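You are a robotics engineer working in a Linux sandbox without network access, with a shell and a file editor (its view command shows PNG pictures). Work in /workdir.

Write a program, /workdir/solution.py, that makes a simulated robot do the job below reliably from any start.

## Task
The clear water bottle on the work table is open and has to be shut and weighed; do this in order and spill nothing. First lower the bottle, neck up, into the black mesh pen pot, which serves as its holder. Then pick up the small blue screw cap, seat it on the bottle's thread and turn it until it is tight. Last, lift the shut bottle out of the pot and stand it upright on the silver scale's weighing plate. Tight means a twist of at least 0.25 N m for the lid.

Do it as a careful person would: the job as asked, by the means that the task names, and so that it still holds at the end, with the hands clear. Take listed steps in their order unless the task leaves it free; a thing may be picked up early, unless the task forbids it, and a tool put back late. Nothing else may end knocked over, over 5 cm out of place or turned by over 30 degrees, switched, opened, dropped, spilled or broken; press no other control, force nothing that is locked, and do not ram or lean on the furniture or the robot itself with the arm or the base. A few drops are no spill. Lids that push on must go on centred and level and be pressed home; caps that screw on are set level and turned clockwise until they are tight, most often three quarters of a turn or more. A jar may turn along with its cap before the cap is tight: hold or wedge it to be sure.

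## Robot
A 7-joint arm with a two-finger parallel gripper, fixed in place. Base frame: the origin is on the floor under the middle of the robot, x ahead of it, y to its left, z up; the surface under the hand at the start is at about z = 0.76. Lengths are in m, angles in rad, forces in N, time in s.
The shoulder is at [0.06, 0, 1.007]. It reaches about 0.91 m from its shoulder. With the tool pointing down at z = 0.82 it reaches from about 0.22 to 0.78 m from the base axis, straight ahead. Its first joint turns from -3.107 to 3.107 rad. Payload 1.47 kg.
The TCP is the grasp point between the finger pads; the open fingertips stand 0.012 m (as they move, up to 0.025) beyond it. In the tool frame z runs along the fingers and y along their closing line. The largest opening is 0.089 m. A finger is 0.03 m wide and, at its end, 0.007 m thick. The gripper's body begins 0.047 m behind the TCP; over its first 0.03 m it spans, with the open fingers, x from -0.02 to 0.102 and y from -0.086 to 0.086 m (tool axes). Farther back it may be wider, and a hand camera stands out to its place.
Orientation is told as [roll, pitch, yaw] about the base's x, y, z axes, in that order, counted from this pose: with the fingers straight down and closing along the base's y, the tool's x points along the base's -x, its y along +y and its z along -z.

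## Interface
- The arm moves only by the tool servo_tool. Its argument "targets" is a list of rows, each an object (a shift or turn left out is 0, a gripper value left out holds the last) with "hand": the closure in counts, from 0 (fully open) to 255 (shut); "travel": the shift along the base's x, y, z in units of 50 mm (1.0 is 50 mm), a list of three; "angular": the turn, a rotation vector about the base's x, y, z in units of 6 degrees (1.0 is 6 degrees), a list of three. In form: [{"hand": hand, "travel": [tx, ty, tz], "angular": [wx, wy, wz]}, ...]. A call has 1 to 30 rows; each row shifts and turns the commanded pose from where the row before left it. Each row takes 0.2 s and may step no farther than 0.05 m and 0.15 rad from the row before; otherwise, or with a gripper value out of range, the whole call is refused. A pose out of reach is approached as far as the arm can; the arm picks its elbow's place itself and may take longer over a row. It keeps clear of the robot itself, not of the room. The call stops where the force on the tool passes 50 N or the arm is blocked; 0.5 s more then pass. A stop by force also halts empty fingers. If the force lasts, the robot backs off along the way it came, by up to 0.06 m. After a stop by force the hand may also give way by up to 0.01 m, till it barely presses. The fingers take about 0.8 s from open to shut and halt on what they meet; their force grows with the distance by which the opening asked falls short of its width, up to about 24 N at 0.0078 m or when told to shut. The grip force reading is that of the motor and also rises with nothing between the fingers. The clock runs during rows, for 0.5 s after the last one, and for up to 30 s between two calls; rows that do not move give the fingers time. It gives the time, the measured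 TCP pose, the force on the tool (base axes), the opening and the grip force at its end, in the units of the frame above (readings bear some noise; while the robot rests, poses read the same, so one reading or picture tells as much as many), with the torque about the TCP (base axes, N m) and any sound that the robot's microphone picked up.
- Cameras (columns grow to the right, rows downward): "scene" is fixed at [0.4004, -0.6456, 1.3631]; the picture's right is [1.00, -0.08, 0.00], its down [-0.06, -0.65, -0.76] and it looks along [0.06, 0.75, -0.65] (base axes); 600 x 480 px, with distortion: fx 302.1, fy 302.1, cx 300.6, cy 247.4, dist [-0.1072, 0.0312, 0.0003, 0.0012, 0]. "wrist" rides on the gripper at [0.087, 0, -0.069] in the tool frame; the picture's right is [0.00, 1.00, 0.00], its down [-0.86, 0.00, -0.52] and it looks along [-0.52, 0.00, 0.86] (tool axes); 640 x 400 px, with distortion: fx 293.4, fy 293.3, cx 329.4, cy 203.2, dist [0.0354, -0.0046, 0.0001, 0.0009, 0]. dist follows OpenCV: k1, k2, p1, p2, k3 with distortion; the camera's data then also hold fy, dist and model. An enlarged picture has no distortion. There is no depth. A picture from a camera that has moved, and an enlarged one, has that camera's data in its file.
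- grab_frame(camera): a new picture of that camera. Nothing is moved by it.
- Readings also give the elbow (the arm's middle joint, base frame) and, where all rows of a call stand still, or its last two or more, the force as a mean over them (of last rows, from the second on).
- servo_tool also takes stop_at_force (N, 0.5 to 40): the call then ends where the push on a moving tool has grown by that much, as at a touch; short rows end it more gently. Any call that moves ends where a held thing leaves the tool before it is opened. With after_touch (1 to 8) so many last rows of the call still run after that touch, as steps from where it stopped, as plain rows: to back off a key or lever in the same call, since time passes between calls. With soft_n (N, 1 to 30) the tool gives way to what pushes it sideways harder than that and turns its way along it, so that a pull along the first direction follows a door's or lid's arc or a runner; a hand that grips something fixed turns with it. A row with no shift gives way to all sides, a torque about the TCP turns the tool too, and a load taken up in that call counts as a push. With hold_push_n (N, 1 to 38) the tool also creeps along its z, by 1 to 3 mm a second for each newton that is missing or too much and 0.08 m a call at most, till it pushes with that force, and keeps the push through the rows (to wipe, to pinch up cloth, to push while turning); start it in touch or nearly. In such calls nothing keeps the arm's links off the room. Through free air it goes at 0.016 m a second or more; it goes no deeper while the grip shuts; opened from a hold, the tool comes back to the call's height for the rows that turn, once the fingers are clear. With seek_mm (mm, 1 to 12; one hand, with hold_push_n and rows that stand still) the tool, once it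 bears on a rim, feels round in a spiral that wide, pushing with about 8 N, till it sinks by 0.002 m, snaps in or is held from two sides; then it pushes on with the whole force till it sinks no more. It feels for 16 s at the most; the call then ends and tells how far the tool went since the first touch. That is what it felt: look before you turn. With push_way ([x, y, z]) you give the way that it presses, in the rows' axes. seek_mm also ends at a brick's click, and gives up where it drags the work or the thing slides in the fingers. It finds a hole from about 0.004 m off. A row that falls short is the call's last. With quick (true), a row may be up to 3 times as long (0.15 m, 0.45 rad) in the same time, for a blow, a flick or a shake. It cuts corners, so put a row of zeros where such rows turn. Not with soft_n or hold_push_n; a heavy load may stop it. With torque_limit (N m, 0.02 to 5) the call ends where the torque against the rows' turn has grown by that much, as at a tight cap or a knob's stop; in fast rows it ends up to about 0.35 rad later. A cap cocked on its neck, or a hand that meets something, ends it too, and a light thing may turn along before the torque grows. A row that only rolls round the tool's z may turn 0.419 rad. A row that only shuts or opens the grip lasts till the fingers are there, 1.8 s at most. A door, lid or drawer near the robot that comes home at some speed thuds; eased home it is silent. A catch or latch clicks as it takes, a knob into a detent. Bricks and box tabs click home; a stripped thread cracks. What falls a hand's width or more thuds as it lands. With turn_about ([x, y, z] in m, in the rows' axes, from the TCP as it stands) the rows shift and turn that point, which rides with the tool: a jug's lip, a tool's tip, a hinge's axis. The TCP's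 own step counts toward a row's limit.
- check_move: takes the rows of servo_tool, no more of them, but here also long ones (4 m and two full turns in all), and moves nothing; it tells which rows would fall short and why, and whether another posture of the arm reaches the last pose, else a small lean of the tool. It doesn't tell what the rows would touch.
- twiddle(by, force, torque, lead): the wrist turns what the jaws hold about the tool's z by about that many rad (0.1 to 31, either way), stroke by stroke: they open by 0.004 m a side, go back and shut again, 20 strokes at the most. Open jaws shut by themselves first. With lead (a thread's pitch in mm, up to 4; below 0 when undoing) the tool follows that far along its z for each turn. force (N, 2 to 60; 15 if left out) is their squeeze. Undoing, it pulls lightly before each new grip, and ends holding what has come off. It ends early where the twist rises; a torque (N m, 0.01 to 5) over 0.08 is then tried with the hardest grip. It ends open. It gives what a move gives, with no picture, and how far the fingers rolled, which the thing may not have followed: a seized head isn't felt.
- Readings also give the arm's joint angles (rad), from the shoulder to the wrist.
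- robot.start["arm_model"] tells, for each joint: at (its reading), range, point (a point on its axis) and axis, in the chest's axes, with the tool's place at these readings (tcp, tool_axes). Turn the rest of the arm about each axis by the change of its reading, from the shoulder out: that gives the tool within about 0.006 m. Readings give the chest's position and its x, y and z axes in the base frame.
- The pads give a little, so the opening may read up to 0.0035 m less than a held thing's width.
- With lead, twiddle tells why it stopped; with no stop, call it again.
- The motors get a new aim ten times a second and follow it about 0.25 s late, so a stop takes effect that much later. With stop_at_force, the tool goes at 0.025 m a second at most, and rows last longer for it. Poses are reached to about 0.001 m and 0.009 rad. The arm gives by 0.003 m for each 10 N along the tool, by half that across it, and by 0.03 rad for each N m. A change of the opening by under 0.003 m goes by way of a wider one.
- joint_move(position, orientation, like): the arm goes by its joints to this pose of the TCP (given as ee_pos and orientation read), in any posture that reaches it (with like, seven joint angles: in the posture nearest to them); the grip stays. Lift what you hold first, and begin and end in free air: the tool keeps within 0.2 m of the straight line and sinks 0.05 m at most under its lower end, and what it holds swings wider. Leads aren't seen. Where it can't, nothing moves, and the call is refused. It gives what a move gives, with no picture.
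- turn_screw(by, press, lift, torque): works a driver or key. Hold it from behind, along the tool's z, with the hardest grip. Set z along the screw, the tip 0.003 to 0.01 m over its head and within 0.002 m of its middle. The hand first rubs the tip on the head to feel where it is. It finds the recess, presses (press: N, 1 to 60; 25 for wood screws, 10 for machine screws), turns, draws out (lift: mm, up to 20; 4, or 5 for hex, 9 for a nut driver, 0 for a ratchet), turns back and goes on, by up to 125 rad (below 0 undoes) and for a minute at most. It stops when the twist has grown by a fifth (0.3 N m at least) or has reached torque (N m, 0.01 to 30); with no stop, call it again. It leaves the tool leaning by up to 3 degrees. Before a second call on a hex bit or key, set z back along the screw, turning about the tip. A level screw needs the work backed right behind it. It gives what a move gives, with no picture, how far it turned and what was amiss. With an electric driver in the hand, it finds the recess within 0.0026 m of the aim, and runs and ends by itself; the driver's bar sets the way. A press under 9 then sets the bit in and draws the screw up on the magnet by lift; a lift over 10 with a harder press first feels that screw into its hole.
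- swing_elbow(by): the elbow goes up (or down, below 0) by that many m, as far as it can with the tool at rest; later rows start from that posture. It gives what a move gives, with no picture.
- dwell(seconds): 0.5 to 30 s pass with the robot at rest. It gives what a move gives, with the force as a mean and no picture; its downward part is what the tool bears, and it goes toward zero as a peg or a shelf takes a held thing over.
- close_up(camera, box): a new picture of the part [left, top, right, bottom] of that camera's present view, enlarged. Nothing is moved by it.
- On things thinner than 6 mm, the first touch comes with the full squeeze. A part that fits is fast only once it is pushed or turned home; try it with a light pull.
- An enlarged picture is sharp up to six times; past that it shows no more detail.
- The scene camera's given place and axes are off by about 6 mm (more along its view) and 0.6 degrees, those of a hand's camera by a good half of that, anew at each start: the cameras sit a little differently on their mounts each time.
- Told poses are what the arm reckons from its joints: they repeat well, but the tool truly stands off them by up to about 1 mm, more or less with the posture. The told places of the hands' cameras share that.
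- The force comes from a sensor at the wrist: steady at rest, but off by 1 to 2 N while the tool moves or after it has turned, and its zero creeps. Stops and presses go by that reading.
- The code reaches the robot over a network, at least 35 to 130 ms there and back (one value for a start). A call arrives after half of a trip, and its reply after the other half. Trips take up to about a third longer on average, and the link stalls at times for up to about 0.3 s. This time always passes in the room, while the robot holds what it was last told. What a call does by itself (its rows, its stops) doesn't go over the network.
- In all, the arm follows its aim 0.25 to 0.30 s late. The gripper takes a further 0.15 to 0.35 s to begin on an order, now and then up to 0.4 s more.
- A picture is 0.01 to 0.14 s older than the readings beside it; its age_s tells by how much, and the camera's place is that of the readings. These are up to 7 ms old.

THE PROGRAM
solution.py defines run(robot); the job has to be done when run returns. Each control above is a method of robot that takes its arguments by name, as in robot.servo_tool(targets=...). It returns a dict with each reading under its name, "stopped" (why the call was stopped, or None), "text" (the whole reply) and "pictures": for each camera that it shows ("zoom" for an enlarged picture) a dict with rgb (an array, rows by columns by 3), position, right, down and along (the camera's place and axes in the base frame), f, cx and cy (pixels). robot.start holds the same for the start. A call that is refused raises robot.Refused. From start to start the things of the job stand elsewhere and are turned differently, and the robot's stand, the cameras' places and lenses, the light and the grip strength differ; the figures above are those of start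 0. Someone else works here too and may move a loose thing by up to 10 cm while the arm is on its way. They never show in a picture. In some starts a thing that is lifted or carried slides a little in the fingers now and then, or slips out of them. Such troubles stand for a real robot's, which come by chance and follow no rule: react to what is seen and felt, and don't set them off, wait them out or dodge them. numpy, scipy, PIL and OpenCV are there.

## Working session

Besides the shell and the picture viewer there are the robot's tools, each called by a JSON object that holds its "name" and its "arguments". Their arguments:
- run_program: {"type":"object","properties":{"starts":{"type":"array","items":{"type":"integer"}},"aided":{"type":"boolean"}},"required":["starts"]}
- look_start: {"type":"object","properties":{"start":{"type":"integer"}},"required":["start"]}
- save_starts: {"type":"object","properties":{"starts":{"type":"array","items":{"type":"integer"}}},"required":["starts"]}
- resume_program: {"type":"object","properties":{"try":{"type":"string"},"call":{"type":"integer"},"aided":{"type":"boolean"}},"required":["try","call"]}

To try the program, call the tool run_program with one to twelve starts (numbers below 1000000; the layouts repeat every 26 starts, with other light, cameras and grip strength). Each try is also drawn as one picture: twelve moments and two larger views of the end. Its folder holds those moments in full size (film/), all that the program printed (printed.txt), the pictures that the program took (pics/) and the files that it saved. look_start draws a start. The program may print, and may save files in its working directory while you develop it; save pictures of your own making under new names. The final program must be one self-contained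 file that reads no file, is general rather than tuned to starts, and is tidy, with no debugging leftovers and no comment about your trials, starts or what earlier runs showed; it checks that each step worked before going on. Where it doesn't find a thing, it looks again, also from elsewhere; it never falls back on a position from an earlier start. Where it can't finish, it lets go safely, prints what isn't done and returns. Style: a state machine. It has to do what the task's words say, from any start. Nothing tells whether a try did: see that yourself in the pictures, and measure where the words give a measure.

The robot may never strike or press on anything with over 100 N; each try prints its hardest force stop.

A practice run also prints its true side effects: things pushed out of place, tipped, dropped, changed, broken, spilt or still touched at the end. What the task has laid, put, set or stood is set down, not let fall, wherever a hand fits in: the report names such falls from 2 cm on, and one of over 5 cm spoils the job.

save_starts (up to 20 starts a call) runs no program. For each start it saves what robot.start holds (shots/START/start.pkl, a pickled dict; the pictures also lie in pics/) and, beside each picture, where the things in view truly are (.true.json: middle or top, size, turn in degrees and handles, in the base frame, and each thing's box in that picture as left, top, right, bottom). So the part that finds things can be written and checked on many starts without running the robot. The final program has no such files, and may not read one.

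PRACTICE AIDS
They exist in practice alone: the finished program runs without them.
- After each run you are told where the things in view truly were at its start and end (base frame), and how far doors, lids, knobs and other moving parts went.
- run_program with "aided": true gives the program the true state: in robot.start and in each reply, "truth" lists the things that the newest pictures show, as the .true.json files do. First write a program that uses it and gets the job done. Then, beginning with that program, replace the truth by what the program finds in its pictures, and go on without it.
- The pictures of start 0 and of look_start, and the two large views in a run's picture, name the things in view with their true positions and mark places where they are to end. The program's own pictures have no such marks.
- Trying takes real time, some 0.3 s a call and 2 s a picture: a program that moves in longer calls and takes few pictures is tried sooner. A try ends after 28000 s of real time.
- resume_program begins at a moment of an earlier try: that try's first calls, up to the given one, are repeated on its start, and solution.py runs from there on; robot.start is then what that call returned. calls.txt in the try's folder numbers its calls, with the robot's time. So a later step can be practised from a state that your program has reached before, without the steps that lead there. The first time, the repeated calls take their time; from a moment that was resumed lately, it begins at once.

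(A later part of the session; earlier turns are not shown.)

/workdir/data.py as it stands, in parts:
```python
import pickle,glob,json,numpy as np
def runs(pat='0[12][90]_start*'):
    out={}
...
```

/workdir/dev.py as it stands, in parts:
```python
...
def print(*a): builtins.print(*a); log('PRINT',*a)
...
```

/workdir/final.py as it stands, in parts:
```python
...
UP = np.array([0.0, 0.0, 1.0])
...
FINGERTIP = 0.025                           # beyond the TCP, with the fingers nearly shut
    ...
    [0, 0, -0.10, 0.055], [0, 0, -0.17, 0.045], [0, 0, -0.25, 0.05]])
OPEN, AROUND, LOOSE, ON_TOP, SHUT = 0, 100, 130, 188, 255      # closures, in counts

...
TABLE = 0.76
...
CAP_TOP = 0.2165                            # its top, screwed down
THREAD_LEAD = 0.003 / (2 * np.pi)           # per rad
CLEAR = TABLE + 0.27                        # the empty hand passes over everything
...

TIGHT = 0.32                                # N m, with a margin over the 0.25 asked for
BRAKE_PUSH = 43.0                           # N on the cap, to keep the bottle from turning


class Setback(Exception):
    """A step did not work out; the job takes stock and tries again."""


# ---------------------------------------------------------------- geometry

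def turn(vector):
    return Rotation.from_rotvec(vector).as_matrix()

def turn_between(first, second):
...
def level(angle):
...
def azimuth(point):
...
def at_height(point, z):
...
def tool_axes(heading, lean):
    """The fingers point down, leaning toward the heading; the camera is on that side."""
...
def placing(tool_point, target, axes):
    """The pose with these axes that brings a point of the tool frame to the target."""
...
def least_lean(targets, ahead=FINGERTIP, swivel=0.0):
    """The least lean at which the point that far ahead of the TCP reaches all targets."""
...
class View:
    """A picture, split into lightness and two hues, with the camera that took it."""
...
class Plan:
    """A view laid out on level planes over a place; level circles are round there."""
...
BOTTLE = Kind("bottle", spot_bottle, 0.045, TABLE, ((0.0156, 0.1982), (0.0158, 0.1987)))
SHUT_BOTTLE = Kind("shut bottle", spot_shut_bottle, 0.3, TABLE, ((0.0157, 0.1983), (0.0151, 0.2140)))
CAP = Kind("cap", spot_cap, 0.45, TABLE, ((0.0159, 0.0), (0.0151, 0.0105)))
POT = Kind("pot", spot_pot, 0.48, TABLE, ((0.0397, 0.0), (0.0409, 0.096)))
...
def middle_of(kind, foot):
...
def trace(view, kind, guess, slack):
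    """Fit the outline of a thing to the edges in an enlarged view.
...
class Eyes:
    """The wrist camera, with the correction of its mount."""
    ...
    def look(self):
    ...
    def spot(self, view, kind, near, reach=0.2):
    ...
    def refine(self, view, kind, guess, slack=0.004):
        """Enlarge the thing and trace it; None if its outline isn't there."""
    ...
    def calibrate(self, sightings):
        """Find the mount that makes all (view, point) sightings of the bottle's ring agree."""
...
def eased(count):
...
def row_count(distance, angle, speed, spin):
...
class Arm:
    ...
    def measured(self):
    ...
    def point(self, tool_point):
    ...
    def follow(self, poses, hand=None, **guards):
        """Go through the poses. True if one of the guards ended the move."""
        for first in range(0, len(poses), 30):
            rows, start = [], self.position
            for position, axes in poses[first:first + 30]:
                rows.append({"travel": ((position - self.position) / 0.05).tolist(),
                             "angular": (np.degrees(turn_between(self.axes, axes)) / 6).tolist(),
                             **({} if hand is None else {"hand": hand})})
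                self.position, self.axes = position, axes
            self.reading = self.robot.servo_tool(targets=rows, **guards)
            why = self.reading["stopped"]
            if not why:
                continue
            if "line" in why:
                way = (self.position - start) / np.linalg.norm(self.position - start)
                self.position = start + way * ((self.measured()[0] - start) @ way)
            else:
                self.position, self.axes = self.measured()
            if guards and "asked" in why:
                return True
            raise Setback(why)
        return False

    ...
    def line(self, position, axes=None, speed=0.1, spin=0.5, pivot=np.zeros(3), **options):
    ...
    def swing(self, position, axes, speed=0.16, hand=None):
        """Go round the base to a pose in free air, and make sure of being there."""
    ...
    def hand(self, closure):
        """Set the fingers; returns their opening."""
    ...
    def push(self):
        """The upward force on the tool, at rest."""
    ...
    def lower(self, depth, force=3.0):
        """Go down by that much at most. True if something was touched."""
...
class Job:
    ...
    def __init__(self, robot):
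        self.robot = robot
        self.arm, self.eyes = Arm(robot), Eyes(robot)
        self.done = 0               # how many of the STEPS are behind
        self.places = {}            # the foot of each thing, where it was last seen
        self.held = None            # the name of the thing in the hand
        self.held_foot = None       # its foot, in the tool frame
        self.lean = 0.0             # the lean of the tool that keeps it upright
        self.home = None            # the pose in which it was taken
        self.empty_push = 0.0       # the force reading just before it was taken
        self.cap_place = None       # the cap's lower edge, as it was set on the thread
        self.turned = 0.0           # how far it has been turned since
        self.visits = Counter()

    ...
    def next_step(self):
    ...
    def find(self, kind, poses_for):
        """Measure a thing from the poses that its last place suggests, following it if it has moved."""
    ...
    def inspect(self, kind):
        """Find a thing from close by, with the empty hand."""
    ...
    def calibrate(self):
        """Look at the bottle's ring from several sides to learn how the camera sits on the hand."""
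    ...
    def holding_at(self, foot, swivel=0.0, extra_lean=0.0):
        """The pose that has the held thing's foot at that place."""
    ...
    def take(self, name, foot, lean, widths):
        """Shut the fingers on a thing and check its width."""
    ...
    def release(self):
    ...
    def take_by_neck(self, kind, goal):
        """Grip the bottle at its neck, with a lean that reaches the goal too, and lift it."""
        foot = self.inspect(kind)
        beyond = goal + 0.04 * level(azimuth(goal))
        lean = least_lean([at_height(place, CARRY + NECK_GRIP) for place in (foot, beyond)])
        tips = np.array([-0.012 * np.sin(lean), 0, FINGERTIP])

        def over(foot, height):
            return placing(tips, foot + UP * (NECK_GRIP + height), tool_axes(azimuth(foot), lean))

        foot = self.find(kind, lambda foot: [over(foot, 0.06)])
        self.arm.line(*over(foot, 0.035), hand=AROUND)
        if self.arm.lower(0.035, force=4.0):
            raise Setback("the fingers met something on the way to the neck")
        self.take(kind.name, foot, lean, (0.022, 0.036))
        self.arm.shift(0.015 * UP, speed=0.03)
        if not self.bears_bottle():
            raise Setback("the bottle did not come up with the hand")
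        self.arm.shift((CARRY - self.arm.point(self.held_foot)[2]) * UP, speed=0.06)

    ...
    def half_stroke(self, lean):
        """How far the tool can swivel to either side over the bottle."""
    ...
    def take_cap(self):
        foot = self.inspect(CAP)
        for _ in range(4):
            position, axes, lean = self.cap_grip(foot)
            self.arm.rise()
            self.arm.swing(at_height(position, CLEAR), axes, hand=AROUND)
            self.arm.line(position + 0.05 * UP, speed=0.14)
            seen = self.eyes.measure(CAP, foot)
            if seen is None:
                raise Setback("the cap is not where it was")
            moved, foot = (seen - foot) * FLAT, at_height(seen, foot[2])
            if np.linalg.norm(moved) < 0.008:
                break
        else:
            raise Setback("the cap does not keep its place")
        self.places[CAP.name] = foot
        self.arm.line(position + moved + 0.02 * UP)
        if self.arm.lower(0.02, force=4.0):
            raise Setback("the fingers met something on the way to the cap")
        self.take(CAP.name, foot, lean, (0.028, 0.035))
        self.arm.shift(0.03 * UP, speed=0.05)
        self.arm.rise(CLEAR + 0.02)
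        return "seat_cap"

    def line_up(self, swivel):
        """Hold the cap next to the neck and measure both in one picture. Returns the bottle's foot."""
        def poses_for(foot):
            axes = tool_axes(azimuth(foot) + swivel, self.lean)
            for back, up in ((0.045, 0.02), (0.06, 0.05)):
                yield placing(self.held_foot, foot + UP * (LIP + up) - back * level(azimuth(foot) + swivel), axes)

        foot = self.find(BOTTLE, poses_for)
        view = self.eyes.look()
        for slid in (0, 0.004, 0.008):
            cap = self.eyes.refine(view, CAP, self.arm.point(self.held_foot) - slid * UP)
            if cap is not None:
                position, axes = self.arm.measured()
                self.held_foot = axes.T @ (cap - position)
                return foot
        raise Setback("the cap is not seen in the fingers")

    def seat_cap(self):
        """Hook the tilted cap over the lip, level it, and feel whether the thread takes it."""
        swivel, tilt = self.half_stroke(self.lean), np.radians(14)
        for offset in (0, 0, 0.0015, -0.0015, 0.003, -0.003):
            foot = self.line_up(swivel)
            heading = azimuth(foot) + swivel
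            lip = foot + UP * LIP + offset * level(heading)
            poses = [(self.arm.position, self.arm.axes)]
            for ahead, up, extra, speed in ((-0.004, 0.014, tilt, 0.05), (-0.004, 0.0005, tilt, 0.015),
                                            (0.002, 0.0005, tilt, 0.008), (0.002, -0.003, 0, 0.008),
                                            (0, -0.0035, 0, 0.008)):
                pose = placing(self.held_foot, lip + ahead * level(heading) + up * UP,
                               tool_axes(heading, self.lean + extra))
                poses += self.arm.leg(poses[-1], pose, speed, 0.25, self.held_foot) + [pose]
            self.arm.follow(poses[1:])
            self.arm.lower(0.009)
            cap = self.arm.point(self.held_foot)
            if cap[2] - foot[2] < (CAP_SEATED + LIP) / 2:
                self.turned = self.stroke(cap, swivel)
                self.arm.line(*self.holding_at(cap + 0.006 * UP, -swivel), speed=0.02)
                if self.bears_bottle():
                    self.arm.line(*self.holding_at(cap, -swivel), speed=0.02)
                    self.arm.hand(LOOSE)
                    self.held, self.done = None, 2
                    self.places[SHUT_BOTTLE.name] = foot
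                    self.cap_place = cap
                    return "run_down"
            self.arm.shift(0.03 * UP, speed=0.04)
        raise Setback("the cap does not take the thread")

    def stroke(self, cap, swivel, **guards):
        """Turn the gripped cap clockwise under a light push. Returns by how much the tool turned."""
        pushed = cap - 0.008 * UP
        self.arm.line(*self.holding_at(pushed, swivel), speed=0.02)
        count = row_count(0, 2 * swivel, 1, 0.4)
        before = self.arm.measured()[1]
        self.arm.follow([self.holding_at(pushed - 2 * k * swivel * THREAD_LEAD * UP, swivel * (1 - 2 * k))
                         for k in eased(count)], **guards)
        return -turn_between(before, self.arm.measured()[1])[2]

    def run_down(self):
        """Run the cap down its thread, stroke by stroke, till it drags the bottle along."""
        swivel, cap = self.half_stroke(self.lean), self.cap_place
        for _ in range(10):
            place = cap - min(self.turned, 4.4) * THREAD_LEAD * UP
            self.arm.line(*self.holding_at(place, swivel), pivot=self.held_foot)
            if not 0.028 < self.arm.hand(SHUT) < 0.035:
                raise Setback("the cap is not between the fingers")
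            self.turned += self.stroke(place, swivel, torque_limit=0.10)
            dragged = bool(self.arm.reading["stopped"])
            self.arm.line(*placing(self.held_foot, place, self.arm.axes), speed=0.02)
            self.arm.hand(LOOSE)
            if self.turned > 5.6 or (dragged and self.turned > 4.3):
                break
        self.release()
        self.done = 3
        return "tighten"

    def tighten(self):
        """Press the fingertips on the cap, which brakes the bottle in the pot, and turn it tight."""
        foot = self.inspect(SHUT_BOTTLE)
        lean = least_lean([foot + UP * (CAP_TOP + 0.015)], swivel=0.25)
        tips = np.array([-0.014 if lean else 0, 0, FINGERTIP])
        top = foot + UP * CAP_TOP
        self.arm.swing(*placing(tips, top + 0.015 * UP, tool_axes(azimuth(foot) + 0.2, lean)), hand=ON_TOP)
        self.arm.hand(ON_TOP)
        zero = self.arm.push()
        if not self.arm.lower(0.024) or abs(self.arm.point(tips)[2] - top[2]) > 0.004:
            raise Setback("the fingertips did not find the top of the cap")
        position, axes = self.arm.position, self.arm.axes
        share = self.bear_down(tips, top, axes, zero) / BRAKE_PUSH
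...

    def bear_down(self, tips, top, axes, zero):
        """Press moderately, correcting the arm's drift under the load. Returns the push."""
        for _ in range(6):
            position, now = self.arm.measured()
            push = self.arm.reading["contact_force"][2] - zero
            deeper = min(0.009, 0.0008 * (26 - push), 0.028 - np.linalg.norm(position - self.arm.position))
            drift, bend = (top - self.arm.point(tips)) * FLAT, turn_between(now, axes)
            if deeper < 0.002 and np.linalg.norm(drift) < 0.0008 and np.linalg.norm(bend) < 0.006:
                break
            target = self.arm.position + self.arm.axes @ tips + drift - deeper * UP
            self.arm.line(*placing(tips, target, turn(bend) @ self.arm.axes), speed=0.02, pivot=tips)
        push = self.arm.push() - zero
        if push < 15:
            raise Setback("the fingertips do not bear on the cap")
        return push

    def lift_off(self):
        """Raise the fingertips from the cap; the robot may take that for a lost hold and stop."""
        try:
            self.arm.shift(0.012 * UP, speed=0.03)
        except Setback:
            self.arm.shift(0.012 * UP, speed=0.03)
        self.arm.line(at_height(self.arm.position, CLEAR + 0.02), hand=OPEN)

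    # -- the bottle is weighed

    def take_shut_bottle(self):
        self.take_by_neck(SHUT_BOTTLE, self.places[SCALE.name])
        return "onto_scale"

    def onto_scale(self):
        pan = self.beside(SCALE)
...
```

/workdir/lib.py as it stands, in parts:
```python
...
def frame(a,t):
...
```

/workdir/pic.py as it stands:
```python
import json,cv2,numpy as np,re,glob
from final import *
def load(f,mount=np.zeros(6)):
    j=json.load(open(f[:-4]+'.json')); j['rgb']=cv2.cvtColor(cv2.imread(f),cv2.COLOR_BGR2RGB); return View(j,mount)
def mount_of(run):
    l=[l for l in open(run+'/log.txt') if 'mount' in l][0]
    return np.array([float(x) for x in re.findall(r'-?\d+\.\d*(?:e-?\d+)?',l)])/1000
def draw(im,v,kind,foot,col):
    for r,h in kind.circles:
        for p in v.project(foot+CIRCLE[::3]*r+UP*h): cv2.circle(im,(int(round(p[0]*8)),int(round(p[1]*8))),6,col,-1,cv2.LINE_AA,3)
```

View /workdir/v/a2.png

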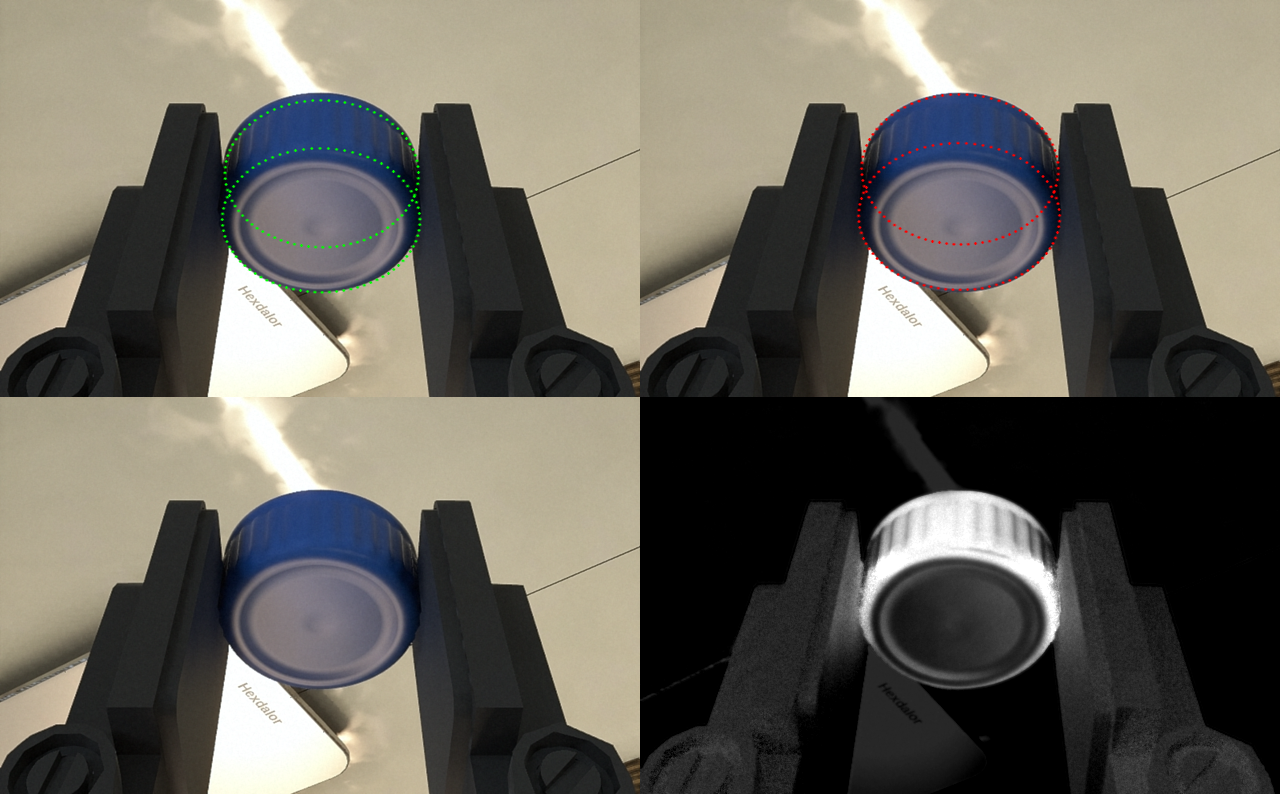

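```bash
cd /workdir && cat > t9.py <<'E'
from data import *
from pic import *
import final, itertools
np.set_printoptions(precision=2,suppress=True,linewidth=170)
V=[]
for n,(d,T) in runs().items():
    S=[]
    for e in d:
        if e['tag']=='ring':
            g=BOTTLE.spot(Plan(View(e['pic']),at_height(T['bottle'],TABLE),.2)); z=View(e['zoom'])
            f,s=trace(z,BOTTLE,g[0][1],.004); S.append((z,middle_of(BOTTLE,f)))
    E=Eyes(None); E.calibrate(S)
    b=np.mean([trace(z,BOTTLE,p-UP*.1985,.004)[0] for z,p in S],0)-at_height(T['bottle'],TABLE)
    V.append([(View(e['zoom'],E.mount),at_height(T['cap'],TABLE)+b) for e in d if e['tag']=='cap'])
R='runs/023_start78'; hv=load(R+'/pics/079_zoom.png',mount_of(R)); hp=np.array([0.6081,-0.147,0.9971])
for c in [((0.0159,0),(0.0151,0.0105)),((0.0159,0),(0.0151,0.0105),(0.014,0.0127)),((0.0158,0),(0.0151,0.0115)),((0.0158,0),(0.0150,0.0120)),((0.0157,0),(0.0153,0.011),(0.014,0.013)),((0.0158,0),(0.0152,0.0115),(0.0140,0.0130)),((0.0158,0),(0.0148,0.0125))]:
    K=CAP._replace(circles=c); out=[]
    for k in (0,1):
        r=[trace(v[k][0],K,v[k][1],.004) for v in V]
        e=np.array([f-v[k][1] for (f,s),v in zip(r,V)])*1000
        rad=np.array([ (x@level(azimuth(v[k][1]))) for x,v in zip(e,V)])
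        out.append(f'rad {rad.mean():.2f}±{rad.std():.2f} z {e[:,2].mean():.2f}±{e[:,2].std():.2f} sh {np.mean([s for f,s in r]):.2f}')
    f,s=trace(hv,K,hp,.004)
    print(c,'\n   ',out,(f-hp)*1000,round(s,2))
E
python t9.py
```

```text
((0.0159, 0), (0.0151, 0.0105)) 
    ['rad 0.23±0.79 z -1.28±0.93 sh 0.92', 'rad 0.51±0.74 z -0.83±0.94 sh 0.96'] [0.76 1.64 1.03] 0.92
((0.0159, 0), (0.0151, 0.0105), (0.014, 0.0127)) 
    ['rad 0.23±0.79 z -1.28±0.94 sh 0.92', 'rad 0.50±0.75 z -1.00±0.80 sh 0.96'] [ 0.32  1.02 -0.23] 0.92
((0.0158, 0), (0.0151, 0.0115)) 
    ['rad 0.23±0.82 z -2.51±0.94 sh 0.93', 'rad 0.53±0.82 z -2.43±0.88 sh 0.97'] [ 0.24  0.9  -0.53] 0.93
((0.0158, 0), (0.015, 0.012)) 
    ['rad 0.23±0.83 z -2.54±0.89 sh 0.93', 'rad 0.54±0.89 z -2.89±0.82 sh 0.97'] [ 0.01  0.55 -1.15] 0.93
((0.0157, 0), (0.0153, 0.011), (0.014, 0.013)) 
    ['rad 0.22±0.78 z -2.56±0.93 sh 0.93', 'rad 0.50±0.76 z -2.00±0.89 sh 0.98'] [ 0.24  0.84 -0.79] 0.95
((0.0158, 0), (0.0152, 0.0115), (0.014, 0.013)) 
    ['rad 0.25±0.86 z -3.43±0.89 sh 0.93', 'rad 0.57±0.88 z -3.03±0.91 sh 0.97'] [ 0.02  0.51 -1.18] 0.93
((0.0158, 0), (0.0148, 0.0125)) 
    ['rad 0.38±0.84 z -2.46±2.32 sh 0.91', 'rad 0.52±0.90 z -2.97±0.83 sh 0.96'] [-0.08  0.42 -1.46] 0.95
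```

```bash
cd /workdir && python - <<'E'
s=open('final.py').read()
def rep(a,b):
    global s
    assert s.count(a)==1,(s.count(a),a)
    s=s.replace(a,b)
rep('''((0.0159, 0.0), (0.0151, 0.0105)))''','''((0.0159, 0.0), (0.0151, 0.0105), (0.014, 0.0127)))''')
rep('''TIGHT = 0.32                                # N m, with a margin over the 0.25 asked for
BRAKE_PUSH = 43.0                           # N on the cap, to keep the bottle from turning
''','''SNUG, TIGHT = 0.09, 0.29                    # N m; the latter has a margin over the 0.25 asked for
LIGHT_PUSH, HARD_PUSH = 14.0, 44.5          # N on the cap, to keep the bottle from turning along
''')
rep('''    """A step did not work out; the job takes stock and tries again."""
''','''    """A step did not work out; the job takes stock and tries again."""


class Slip(Setback):
    """The robot stopped because what it held has left the fingers."""
''')
rep('''            raise Setback(why)
''','''            raise (Slip if "left the tool" in why else Setback)(why)
''')
rep('''        self.take(CAP.name, foot, lean, (0.028, 0.035))
''','''        self.take(CAP.name, foot, lean, CAP_WIDTHS)
        self.cap_seen = self.see_held_cap()
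''')
rep('''        foot = self.find(BOTTLE, poses_for)
        view = self.eyes.look()
        for slid in (0, 0.004, 0.008):
            cap = self.eyes.refine(view, CAP, self.arm.point(self.held_foot) - slid * UP)
            if cap is not None:
                position, axes = self.arm.measured()
                self.held_foot = axes.T @ (cap - position)
                return foot
        raise Setback("the cap is not seen in the fingers")
''','''        foot = self.find(BOTTLE, poses_for)
        seen = self.see_held_cap()
        if np.linalg.norm(seen - self.cap_seen) > 0.001:
            self.held_foot, self.cap_seen = self.held_foot + seen - self.cap_seen, seen
        return foot
''')
rep('''    def line_up(self, swivel):
        """Hold the cap next to the neck and measure both in one picture. Returns the bottle's foot."""
''','''    def see_held_cap(self):
        """Where the camera sees the cap's foot, in the tool frame."""
        view = self.eyes.look()
        for slid in (0, 0.004, 0.008):
            cap = self.eyes.refine(view, CAP, self.arm.point(self.held_foot) - slid * UP)
            if cap is not None:
                position, axes = self.arm.measured()
                return axes.T @ (cap - position)
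        raise Setback("the cap is not seen in the fingers")

    def line_up(self, swivel):
        """Hold the cap next to the neck and see if it has slid. Returns the bottle's foot."""
''')
rep('''        self.cap_place = None  ''','''        self.cap_seen = None        # the held cap's foot as the camera sees it, in the tool frame
        self.cap_place = None  ''')
rep('''OPEN, AROUND,''','''NECK_WIDTHS, CAP_WIDTHS = (0.022, 0.036), (0.028, 0.035)       # openings that tell of a hold
OPEN, AROUND,''')
rep("lean, (0.022, 0.036))","lean, NECK_WIDTHS)")
rep('''                    self.arm.line(*self.holding_at(cap, -swivel), speed=0.02)
''','''                    self.arm.lower(0.012)
''')
a=s.index('    def stroke('); b=s.index('    def bear_down(')
s=s[:a]+'''    def stroke(self, cap, swivel, **guards):
        """Turn the gripped cap clockwise under a light push. Returns by how much the tool turned."""
        zero, depth = self.arm.reading["contact_force"][2], 0.008
        self.arm.line(*self.holding_at(cap - depth * UP, swivel), speed=0.02)
        depth *= np.clip(LIGHT_PUSH / max(self.arm.reading["contact_force"][2] - zero, 1), 0.8, 2.2)
        self.arm.line(*self.holding_at(cap - depth * UP, swivel), speed=0.02)
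        before = self.arm.measured()[1]
        self.arm.follow([self.holding_at(cap - (depth + 2 * k * swivel * THREAD_LEAD) * UP, swivel * (1 - 2 * k))
                         for k in eased(row_count(0, 2 * swivel, 1, 0.4))], **guards)
        return -turn_between(before, self.arm.measured()[1])[2]

    def run_down(self):
        """Run the cap down its thread, stroke by stroke, till it is snug."""
        swivel, place = self.half_stroke(self.lean), self.cap_place
        for _ in range(10):
            self.arm.line(*self.holding_at(place, swivel), pivot=self.held_foot)
            if not CAP_WIDTHS[0] < self.arm.hand(SHUT) < CAP_WIDTHS[1]:
                raise Setback("the cap is not between the fingers")
            turned = self.stroke(place, swivel, torque_limit=SNUG)
            snug = bool(self.arm.reading["stopped"])
            self.turned += turned
            place = at_height(place, self.arm.point(self.held_foot)[2])
            self.arm.line(*placing(self.held_foot, place, self.arm.axes), speed=0.02)
            self.arm.hand(LOOSE)
            if self.turned > 6.3 or (snug and self.turned > 4.1):
                break
        self.release()
        self.done = 3
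        return "tighten"

    def tighten(self):
        """Press the fingertips on the cap, which brakes the bottle in the pot, and turn it tight."""
        foot = self.inspect(SHUT_BOTTLE)
        lean = least_lean([foot + UP * (CAP_TOP + 0.015)], swivel=0.25)
        tips = np.array([-0.014 if lean else 0, 0, FINGERTIP])
        top = foot + UP * CAP_TOP
        self.arm.swing(*placing(tips, top + 0.015 * UP, tool_axes(azimuth(foot) + 0.2, lean)), hand=ON_TOP)
        self.arm.hand(ON_TOP)
        zero = self.arm.push()
        if not self.arm.lower(0.024) or abs(self.arm.point(tips)[2] - top[2]) > 0.004:
            raise Setback("the fingertips did not find the top of the cap")
        position, axes = self.arm.position, self.arm.axes
        share = self.bear_down(tips, top, axes, zero) / HARD_PUSH
        give, bend = (self.arm.position - position) / share, turn_between(axes, self.arm.axes) / share

        def pressing(load, angle):
            spin = turn(-angle * UP)
            return top + spin @ (position - top) + load * give, turn(load * bend) @ spin @ axes

        poses = [pressing(load, 0) for load in np.linspace(share, 1, 5)[1:]] + [pressing(1, 0)] * 2
        poses += [pressing(1, angle) for angle in np.linspace(0, 0.45, 17)[1:]] + [pressing(1, 0.45)] * 2
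        poses += [pressing(load, 0.45) for load in np.linspace(1, share, 4)[1:]]
        resisted = self.arm.follow(poses, torque_limit=TIGHT)
        turned = -turn_between(axes, self.arm.measured()[1])[2]
        self.lift_off()
        if resisted and turned > 0.02:
            self.done = 4
        return self.next_step()

'''+s[b:]
a=s.index('    def lift_off('); b=s.index('    # -- the bottle is weighed')
s=s[:a]+'''    def lift_off(self):
        """Raise the fingertips from the cap; the robot may take that for a lost hold and stop."""
        position, axes = self.arm.measured()
        try:
            self.arm.line(position + 0.012 * UP, axes, speed=0.04)
        except Slip:
            self.arm.line(position + 0.012 * UP, axes, speed=0.04)
        self.arm.line(at_height(position, CLEAR + 0.02), hand=OPEN)

'''+s[b:]
open('final.py','w').write(s)
E
cat final.py dev.py > solution.py
```

```text
(no output)
```

{"name": "run_program", "arguments": {"starts": [78,82,85], "aided": true}}

```text
start 78: the program ran to its end; ended at 283 s after 192 calls; force stops 0; side effects: none; picture: runs/026_start78/film.png
truly, at the start (base frame, m): water bottle middle [0.528, 0.033, 0.866], turned -120.0 degrees; pen pot middle [0.628, -0.111, 0.809], turned -57.0 degrees; kitchen scale pan top [0.343, -0.38, 0.778], turned -90.0 degrees
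truly, at the end (base frame, m): water bottle middle [0.636, -0.105, 0.87], turned 84.0 degrees; pen pot middle [0.635, -0.109, 0.809], turned -71.0 degrees; kitchen scale pan top [0.343, -0.38, 0.778], turned -90.0 degrees; lid middle [0.636, -0.105, 0.974], turned -48.0 degrees; kraft box right lid flap middle [0.634, 0.087, 0.827], turned to 77.0 degrees (shut 90.0, open 0.0); kraft box right lip tab middle [0.588, 0.092, 0.821], turned to 90.0 degrees (shut 90.0, open 0.0); kraft box right side wall middle [0.635, 0.094, 0.801], turned to 90.0 degrees (shut 90.0, open 0.0); kraft box right back flap middle [0.675, 0.096, 0.802], turned to 94.0 degrees (shut 90.0, open 0.0); kraft box lid middle [0.634, 0.18, 0.843], turned to 90.6 degrees (shut 90.0, open 0.0); kraft box lid lip middle [0.572, 0.18, 0.824], turned to 79.0 degrees (shut 90.0, open 0.0); kraft box back wall middle [0.692, 0.18, 0.802], turned to 90.1 degrees (shut 90.0, open 0.0); kraft box front wall middle [0.578, 0.18, 0.801], turned to 90.5 degrees (shut 90.0, open 0.0)
truly, parts that move: kraft box right lid flap turns from 90 (shut) to 0 (open) degrees: 77 at the start, 77 to 77 on the way, 77 at the end; kraft box lid turns from 90 (shut) to 0 (open) degrees: 90.6 at the start, 90.6 to 90.6 on the way, 90.6 at the end; kraft box lid lip turns from 90 (shut) to 0 (open) degrees: 79 at the start, 79 to 79 on the way, 79 at the end; kraft box right side wall turns from 90 (shut) to 0 (open) degrees: 90 at the start, 90 to 90 on the way, 90 at the end; kraft box front wall turns from 90 (shut) to 0 (open) degrees: 90.5 at the start, 90.5 to 90.5 on the way, 90.5 at the end; kraft box left lid flap turns from 90 (shut) to 0 (open) degrees: 77 at the start, 77 to 77 on the way, 77 at the end; kraft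 box right lip tab turns from 90 (shut) to 0 (open) degrees: 90 at the start, 90 to 90 on the way, 90 at the end; kraft box right front flap turns from 90 (shut) to 0 (open) degrees: 90 at the start, 90 to 90 on the way, 90 at the end
Not done: the cap is not tight; the bottle is not on the scale.

start 82: the program ran to its end; ended at 232 s after 173 calls; force stops 0; side effects: none; picture: runs/026_start82/film.png
truly, at the start (base frame, m): water bottle middle [0.6, -0.003, 0.866], turned 159.0 degrees; pen pot middle [0.732, -0.139, 0.809], turned 145.0 degrees; kitchen scale pan top [0.468, -0.49, 0.778], turned -90.0 degrees; lid middle [0.38, -0.21, 0.766], turned -90.0 degrees
truly, at the end (base frame, m): water bottle middle [0.737, -0.139, 0.87], turned 105.0 degrees; pen pot middle [0.734, -0.139, 0.809], turned 141.0 degrees; kitchen scale pan top [0.468, -0.49, 0.778], turned -90.0 degrees; lid middle [0.737, -0.139, 0.974], turned 39.0 degrees; kraft box right lid flap middle [0.759, -0.023, 0.827], turned to 77.0 degrees (shut 90.0, open 0.0); kraft box right side wall middle [0.76, -0.016, 0.801], turned to 90.0 degrees (shut 90.0, open 0.0); kraft box right back flap middle [0.8, -0.014, 0.802], turned to 94.0 degrees (shut 90.0, open 0.0); kraft box lid middle [0.759, 0.07, 0.843], turned to 90.6 degrees (shut 90.0, open 0.0); kraft box lid lip middle [0.697, 0.07, 0.824], turned to 79.0 degrees (shut 90.0, open 0.0); kraft box front wall middle [0.703, 0.07, 0.801], turned to 90.5 degrees (shut 90.0, open 0.0); kraft box back wall middle [0.817, 0.07, 0.802], turned to 90.1 degrees (shut 90.0, open 0.0); kraft box left lid flap middle [0.759, 0.162, 0.827], turned to 77.0 degrees (shut 90.0, open 0.0); kraft box left back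 flap middle [0.8, 0.153, 0.802], turned to 94.0 degrees (shut 90.0, open 0.0)
truly, parts that move: kraft box lid lip turns from 90 (shut) to 0 (open) degrees: 79 at the start, 79 to 79 on the way, 79 at the end; kraft box lid turns from 90 (shut) to 0 (open) degrees: 90.6 at the start, 90.6 to 90.6 on the way, 90.6 at the end; kraft box right lid flap turns from 90 (shut) to 0 (open) degrees: 77 at the start, 77 to 77 on the way, 77 at the end; kraft box front wall turns from 90 (shut) to 0 (open) degrees: 90.5 at the start, 90.5 to 90.5 on the way, 90.5 at the end; kraft box right side wall turns from 90 (shut) to 0 (open) degrees: 90 at the start, 90 to 90 on the way, 90 at the end; kraft box left lid flap turns from 90 (shut) to 0 (open) degrees: 77 at the start, 77 to 77 on the way, 77 at the end; kraft box right back flap turns from 90 (shut) to 0 (open) degrees: 94 at the start, 94 to 94 on the way, 94 at the end; kraft box back wall turns from 90 (shut) to 0 (open) degrees: 90.1 at the start, 90.1 to 90.1 on the way, 90.1 at the end
tighten: the fingertips did not find the top of the cap
tighten: the fingertips did not find the top of the cap
tighten: the fingertips did not find the top of the cap
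tighten: the fingertips did not find the top of the cap
Not done: the cap is not tight; the bottle is not on the scale.

start 85: the program ran to its end; ended at 257 s after 176 calls; force stops 0; side effects: none; picture: runs/026_start85/film.png
truly, at the start (base frame, m): water bottle middle [0.078, 0.548, 0.866], turned 118.0 degrees; pen pot middle [0.084, 0.667, 0.809], turned 69.0 degrees; kitchen scale pan top [0.43, 0.44, 0.778], turned 0.0 degrees; lid middle [0.15, 0.352, 0.766], turned 0.0 degrees
truly, at the end (base frame, m): water bottle middle [0.086, 0.671, 0.87], turned 51.0 degrees; pen pot middle [0.085, 0.668, 0.809], turned 62.0 degrees; kitchen scale pan top [0.43, 0.44, 0.778], turned 0.0 degrees; lid middle [0.086, 0.671, 0.974], turned 112.0 degrees; kraft box right lid flap middle [-0.038, 0.731, 0.827], turned to 77.0 degrees (shut 90.0, open 0.0); kraft box right lip tab middle [-0.043, 0.685, 0.821], turned to 90.0 degrees (shut 90.0, open 0.0); kraft box right side wall middle [-0.044, 0.732, 0.801], turned to 90.0 degrees (shut 90.0, open 0.0); kraft box right back flap middle [-0.046, 0.772, 0.802], turned to 94.0 degrees (shut 90.0, open 0.0); kraft box lid middle [-0.13, 0.731, 0.843], turned to 90.6 degrees (shut 90.0, open 0.0); kraft box lid lip middle [-0.13, 0.669, 0.824], turned to 79.0 degrees (shut 90.0, open 0.0); kraft box front wall middle [-0.13, 0.675, 0.801], turned to 90.5 degrees (shut 90.0, open 0.0); kraft box back wall middle [-0.13, 0.789, 0.802], turned to 90.1 degrees (shut 90.0, open 0.0); kraft box left lid flap middle [-0.222, 0.731, 0.827], turned to 77.0 degrees (shut 90.0, open 0.0)
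truly, parts that move: kraft box right lip tab turns from 90 (shut) to 0 (open) degrees: 90 at the start, 90 to 90 on the way, 90 at the end; kraft box right lid flap turns from 90 (shut) to 0 (open) degrees: 77 at the start, 77 to 77 on the way, 77 at the end; kraft box lid lip turns from 90 (shut) to 0 (open) degrees: 79 at the start, 79 to 79 on the way, 79 at the end; kraft box right side wall turns from 90 (shut) to 0 (open) degrees: 90 at the start, 90 to 90 on the way, 90 at the end; kraft box lid turns from 90 (shut) to 0 (open) degrees: 90.6 at the start, 90.6 to 90.6 on the way, 90.6 at the end; kraft box front wall turns from 90 (shut) to 0 (open) degrees: 90.5 at the start, 90.5 to 90.5 on the way, 90.5 at the end; kraft box right back flap turns from 90 (shut) to 0 (open) degrees: 94 at the start, 94 to 94 on the way, 94 at the end; kraft box back wall turns from 90 (shut) to 0 (open) degrees: 90.1 at the start, 90.1 to 90.1 on the way, 90.1 at the end
tighten: the fingertips did not find the top of the cap
Not done: the cap is not tight; the bottle is not on the scale.
```

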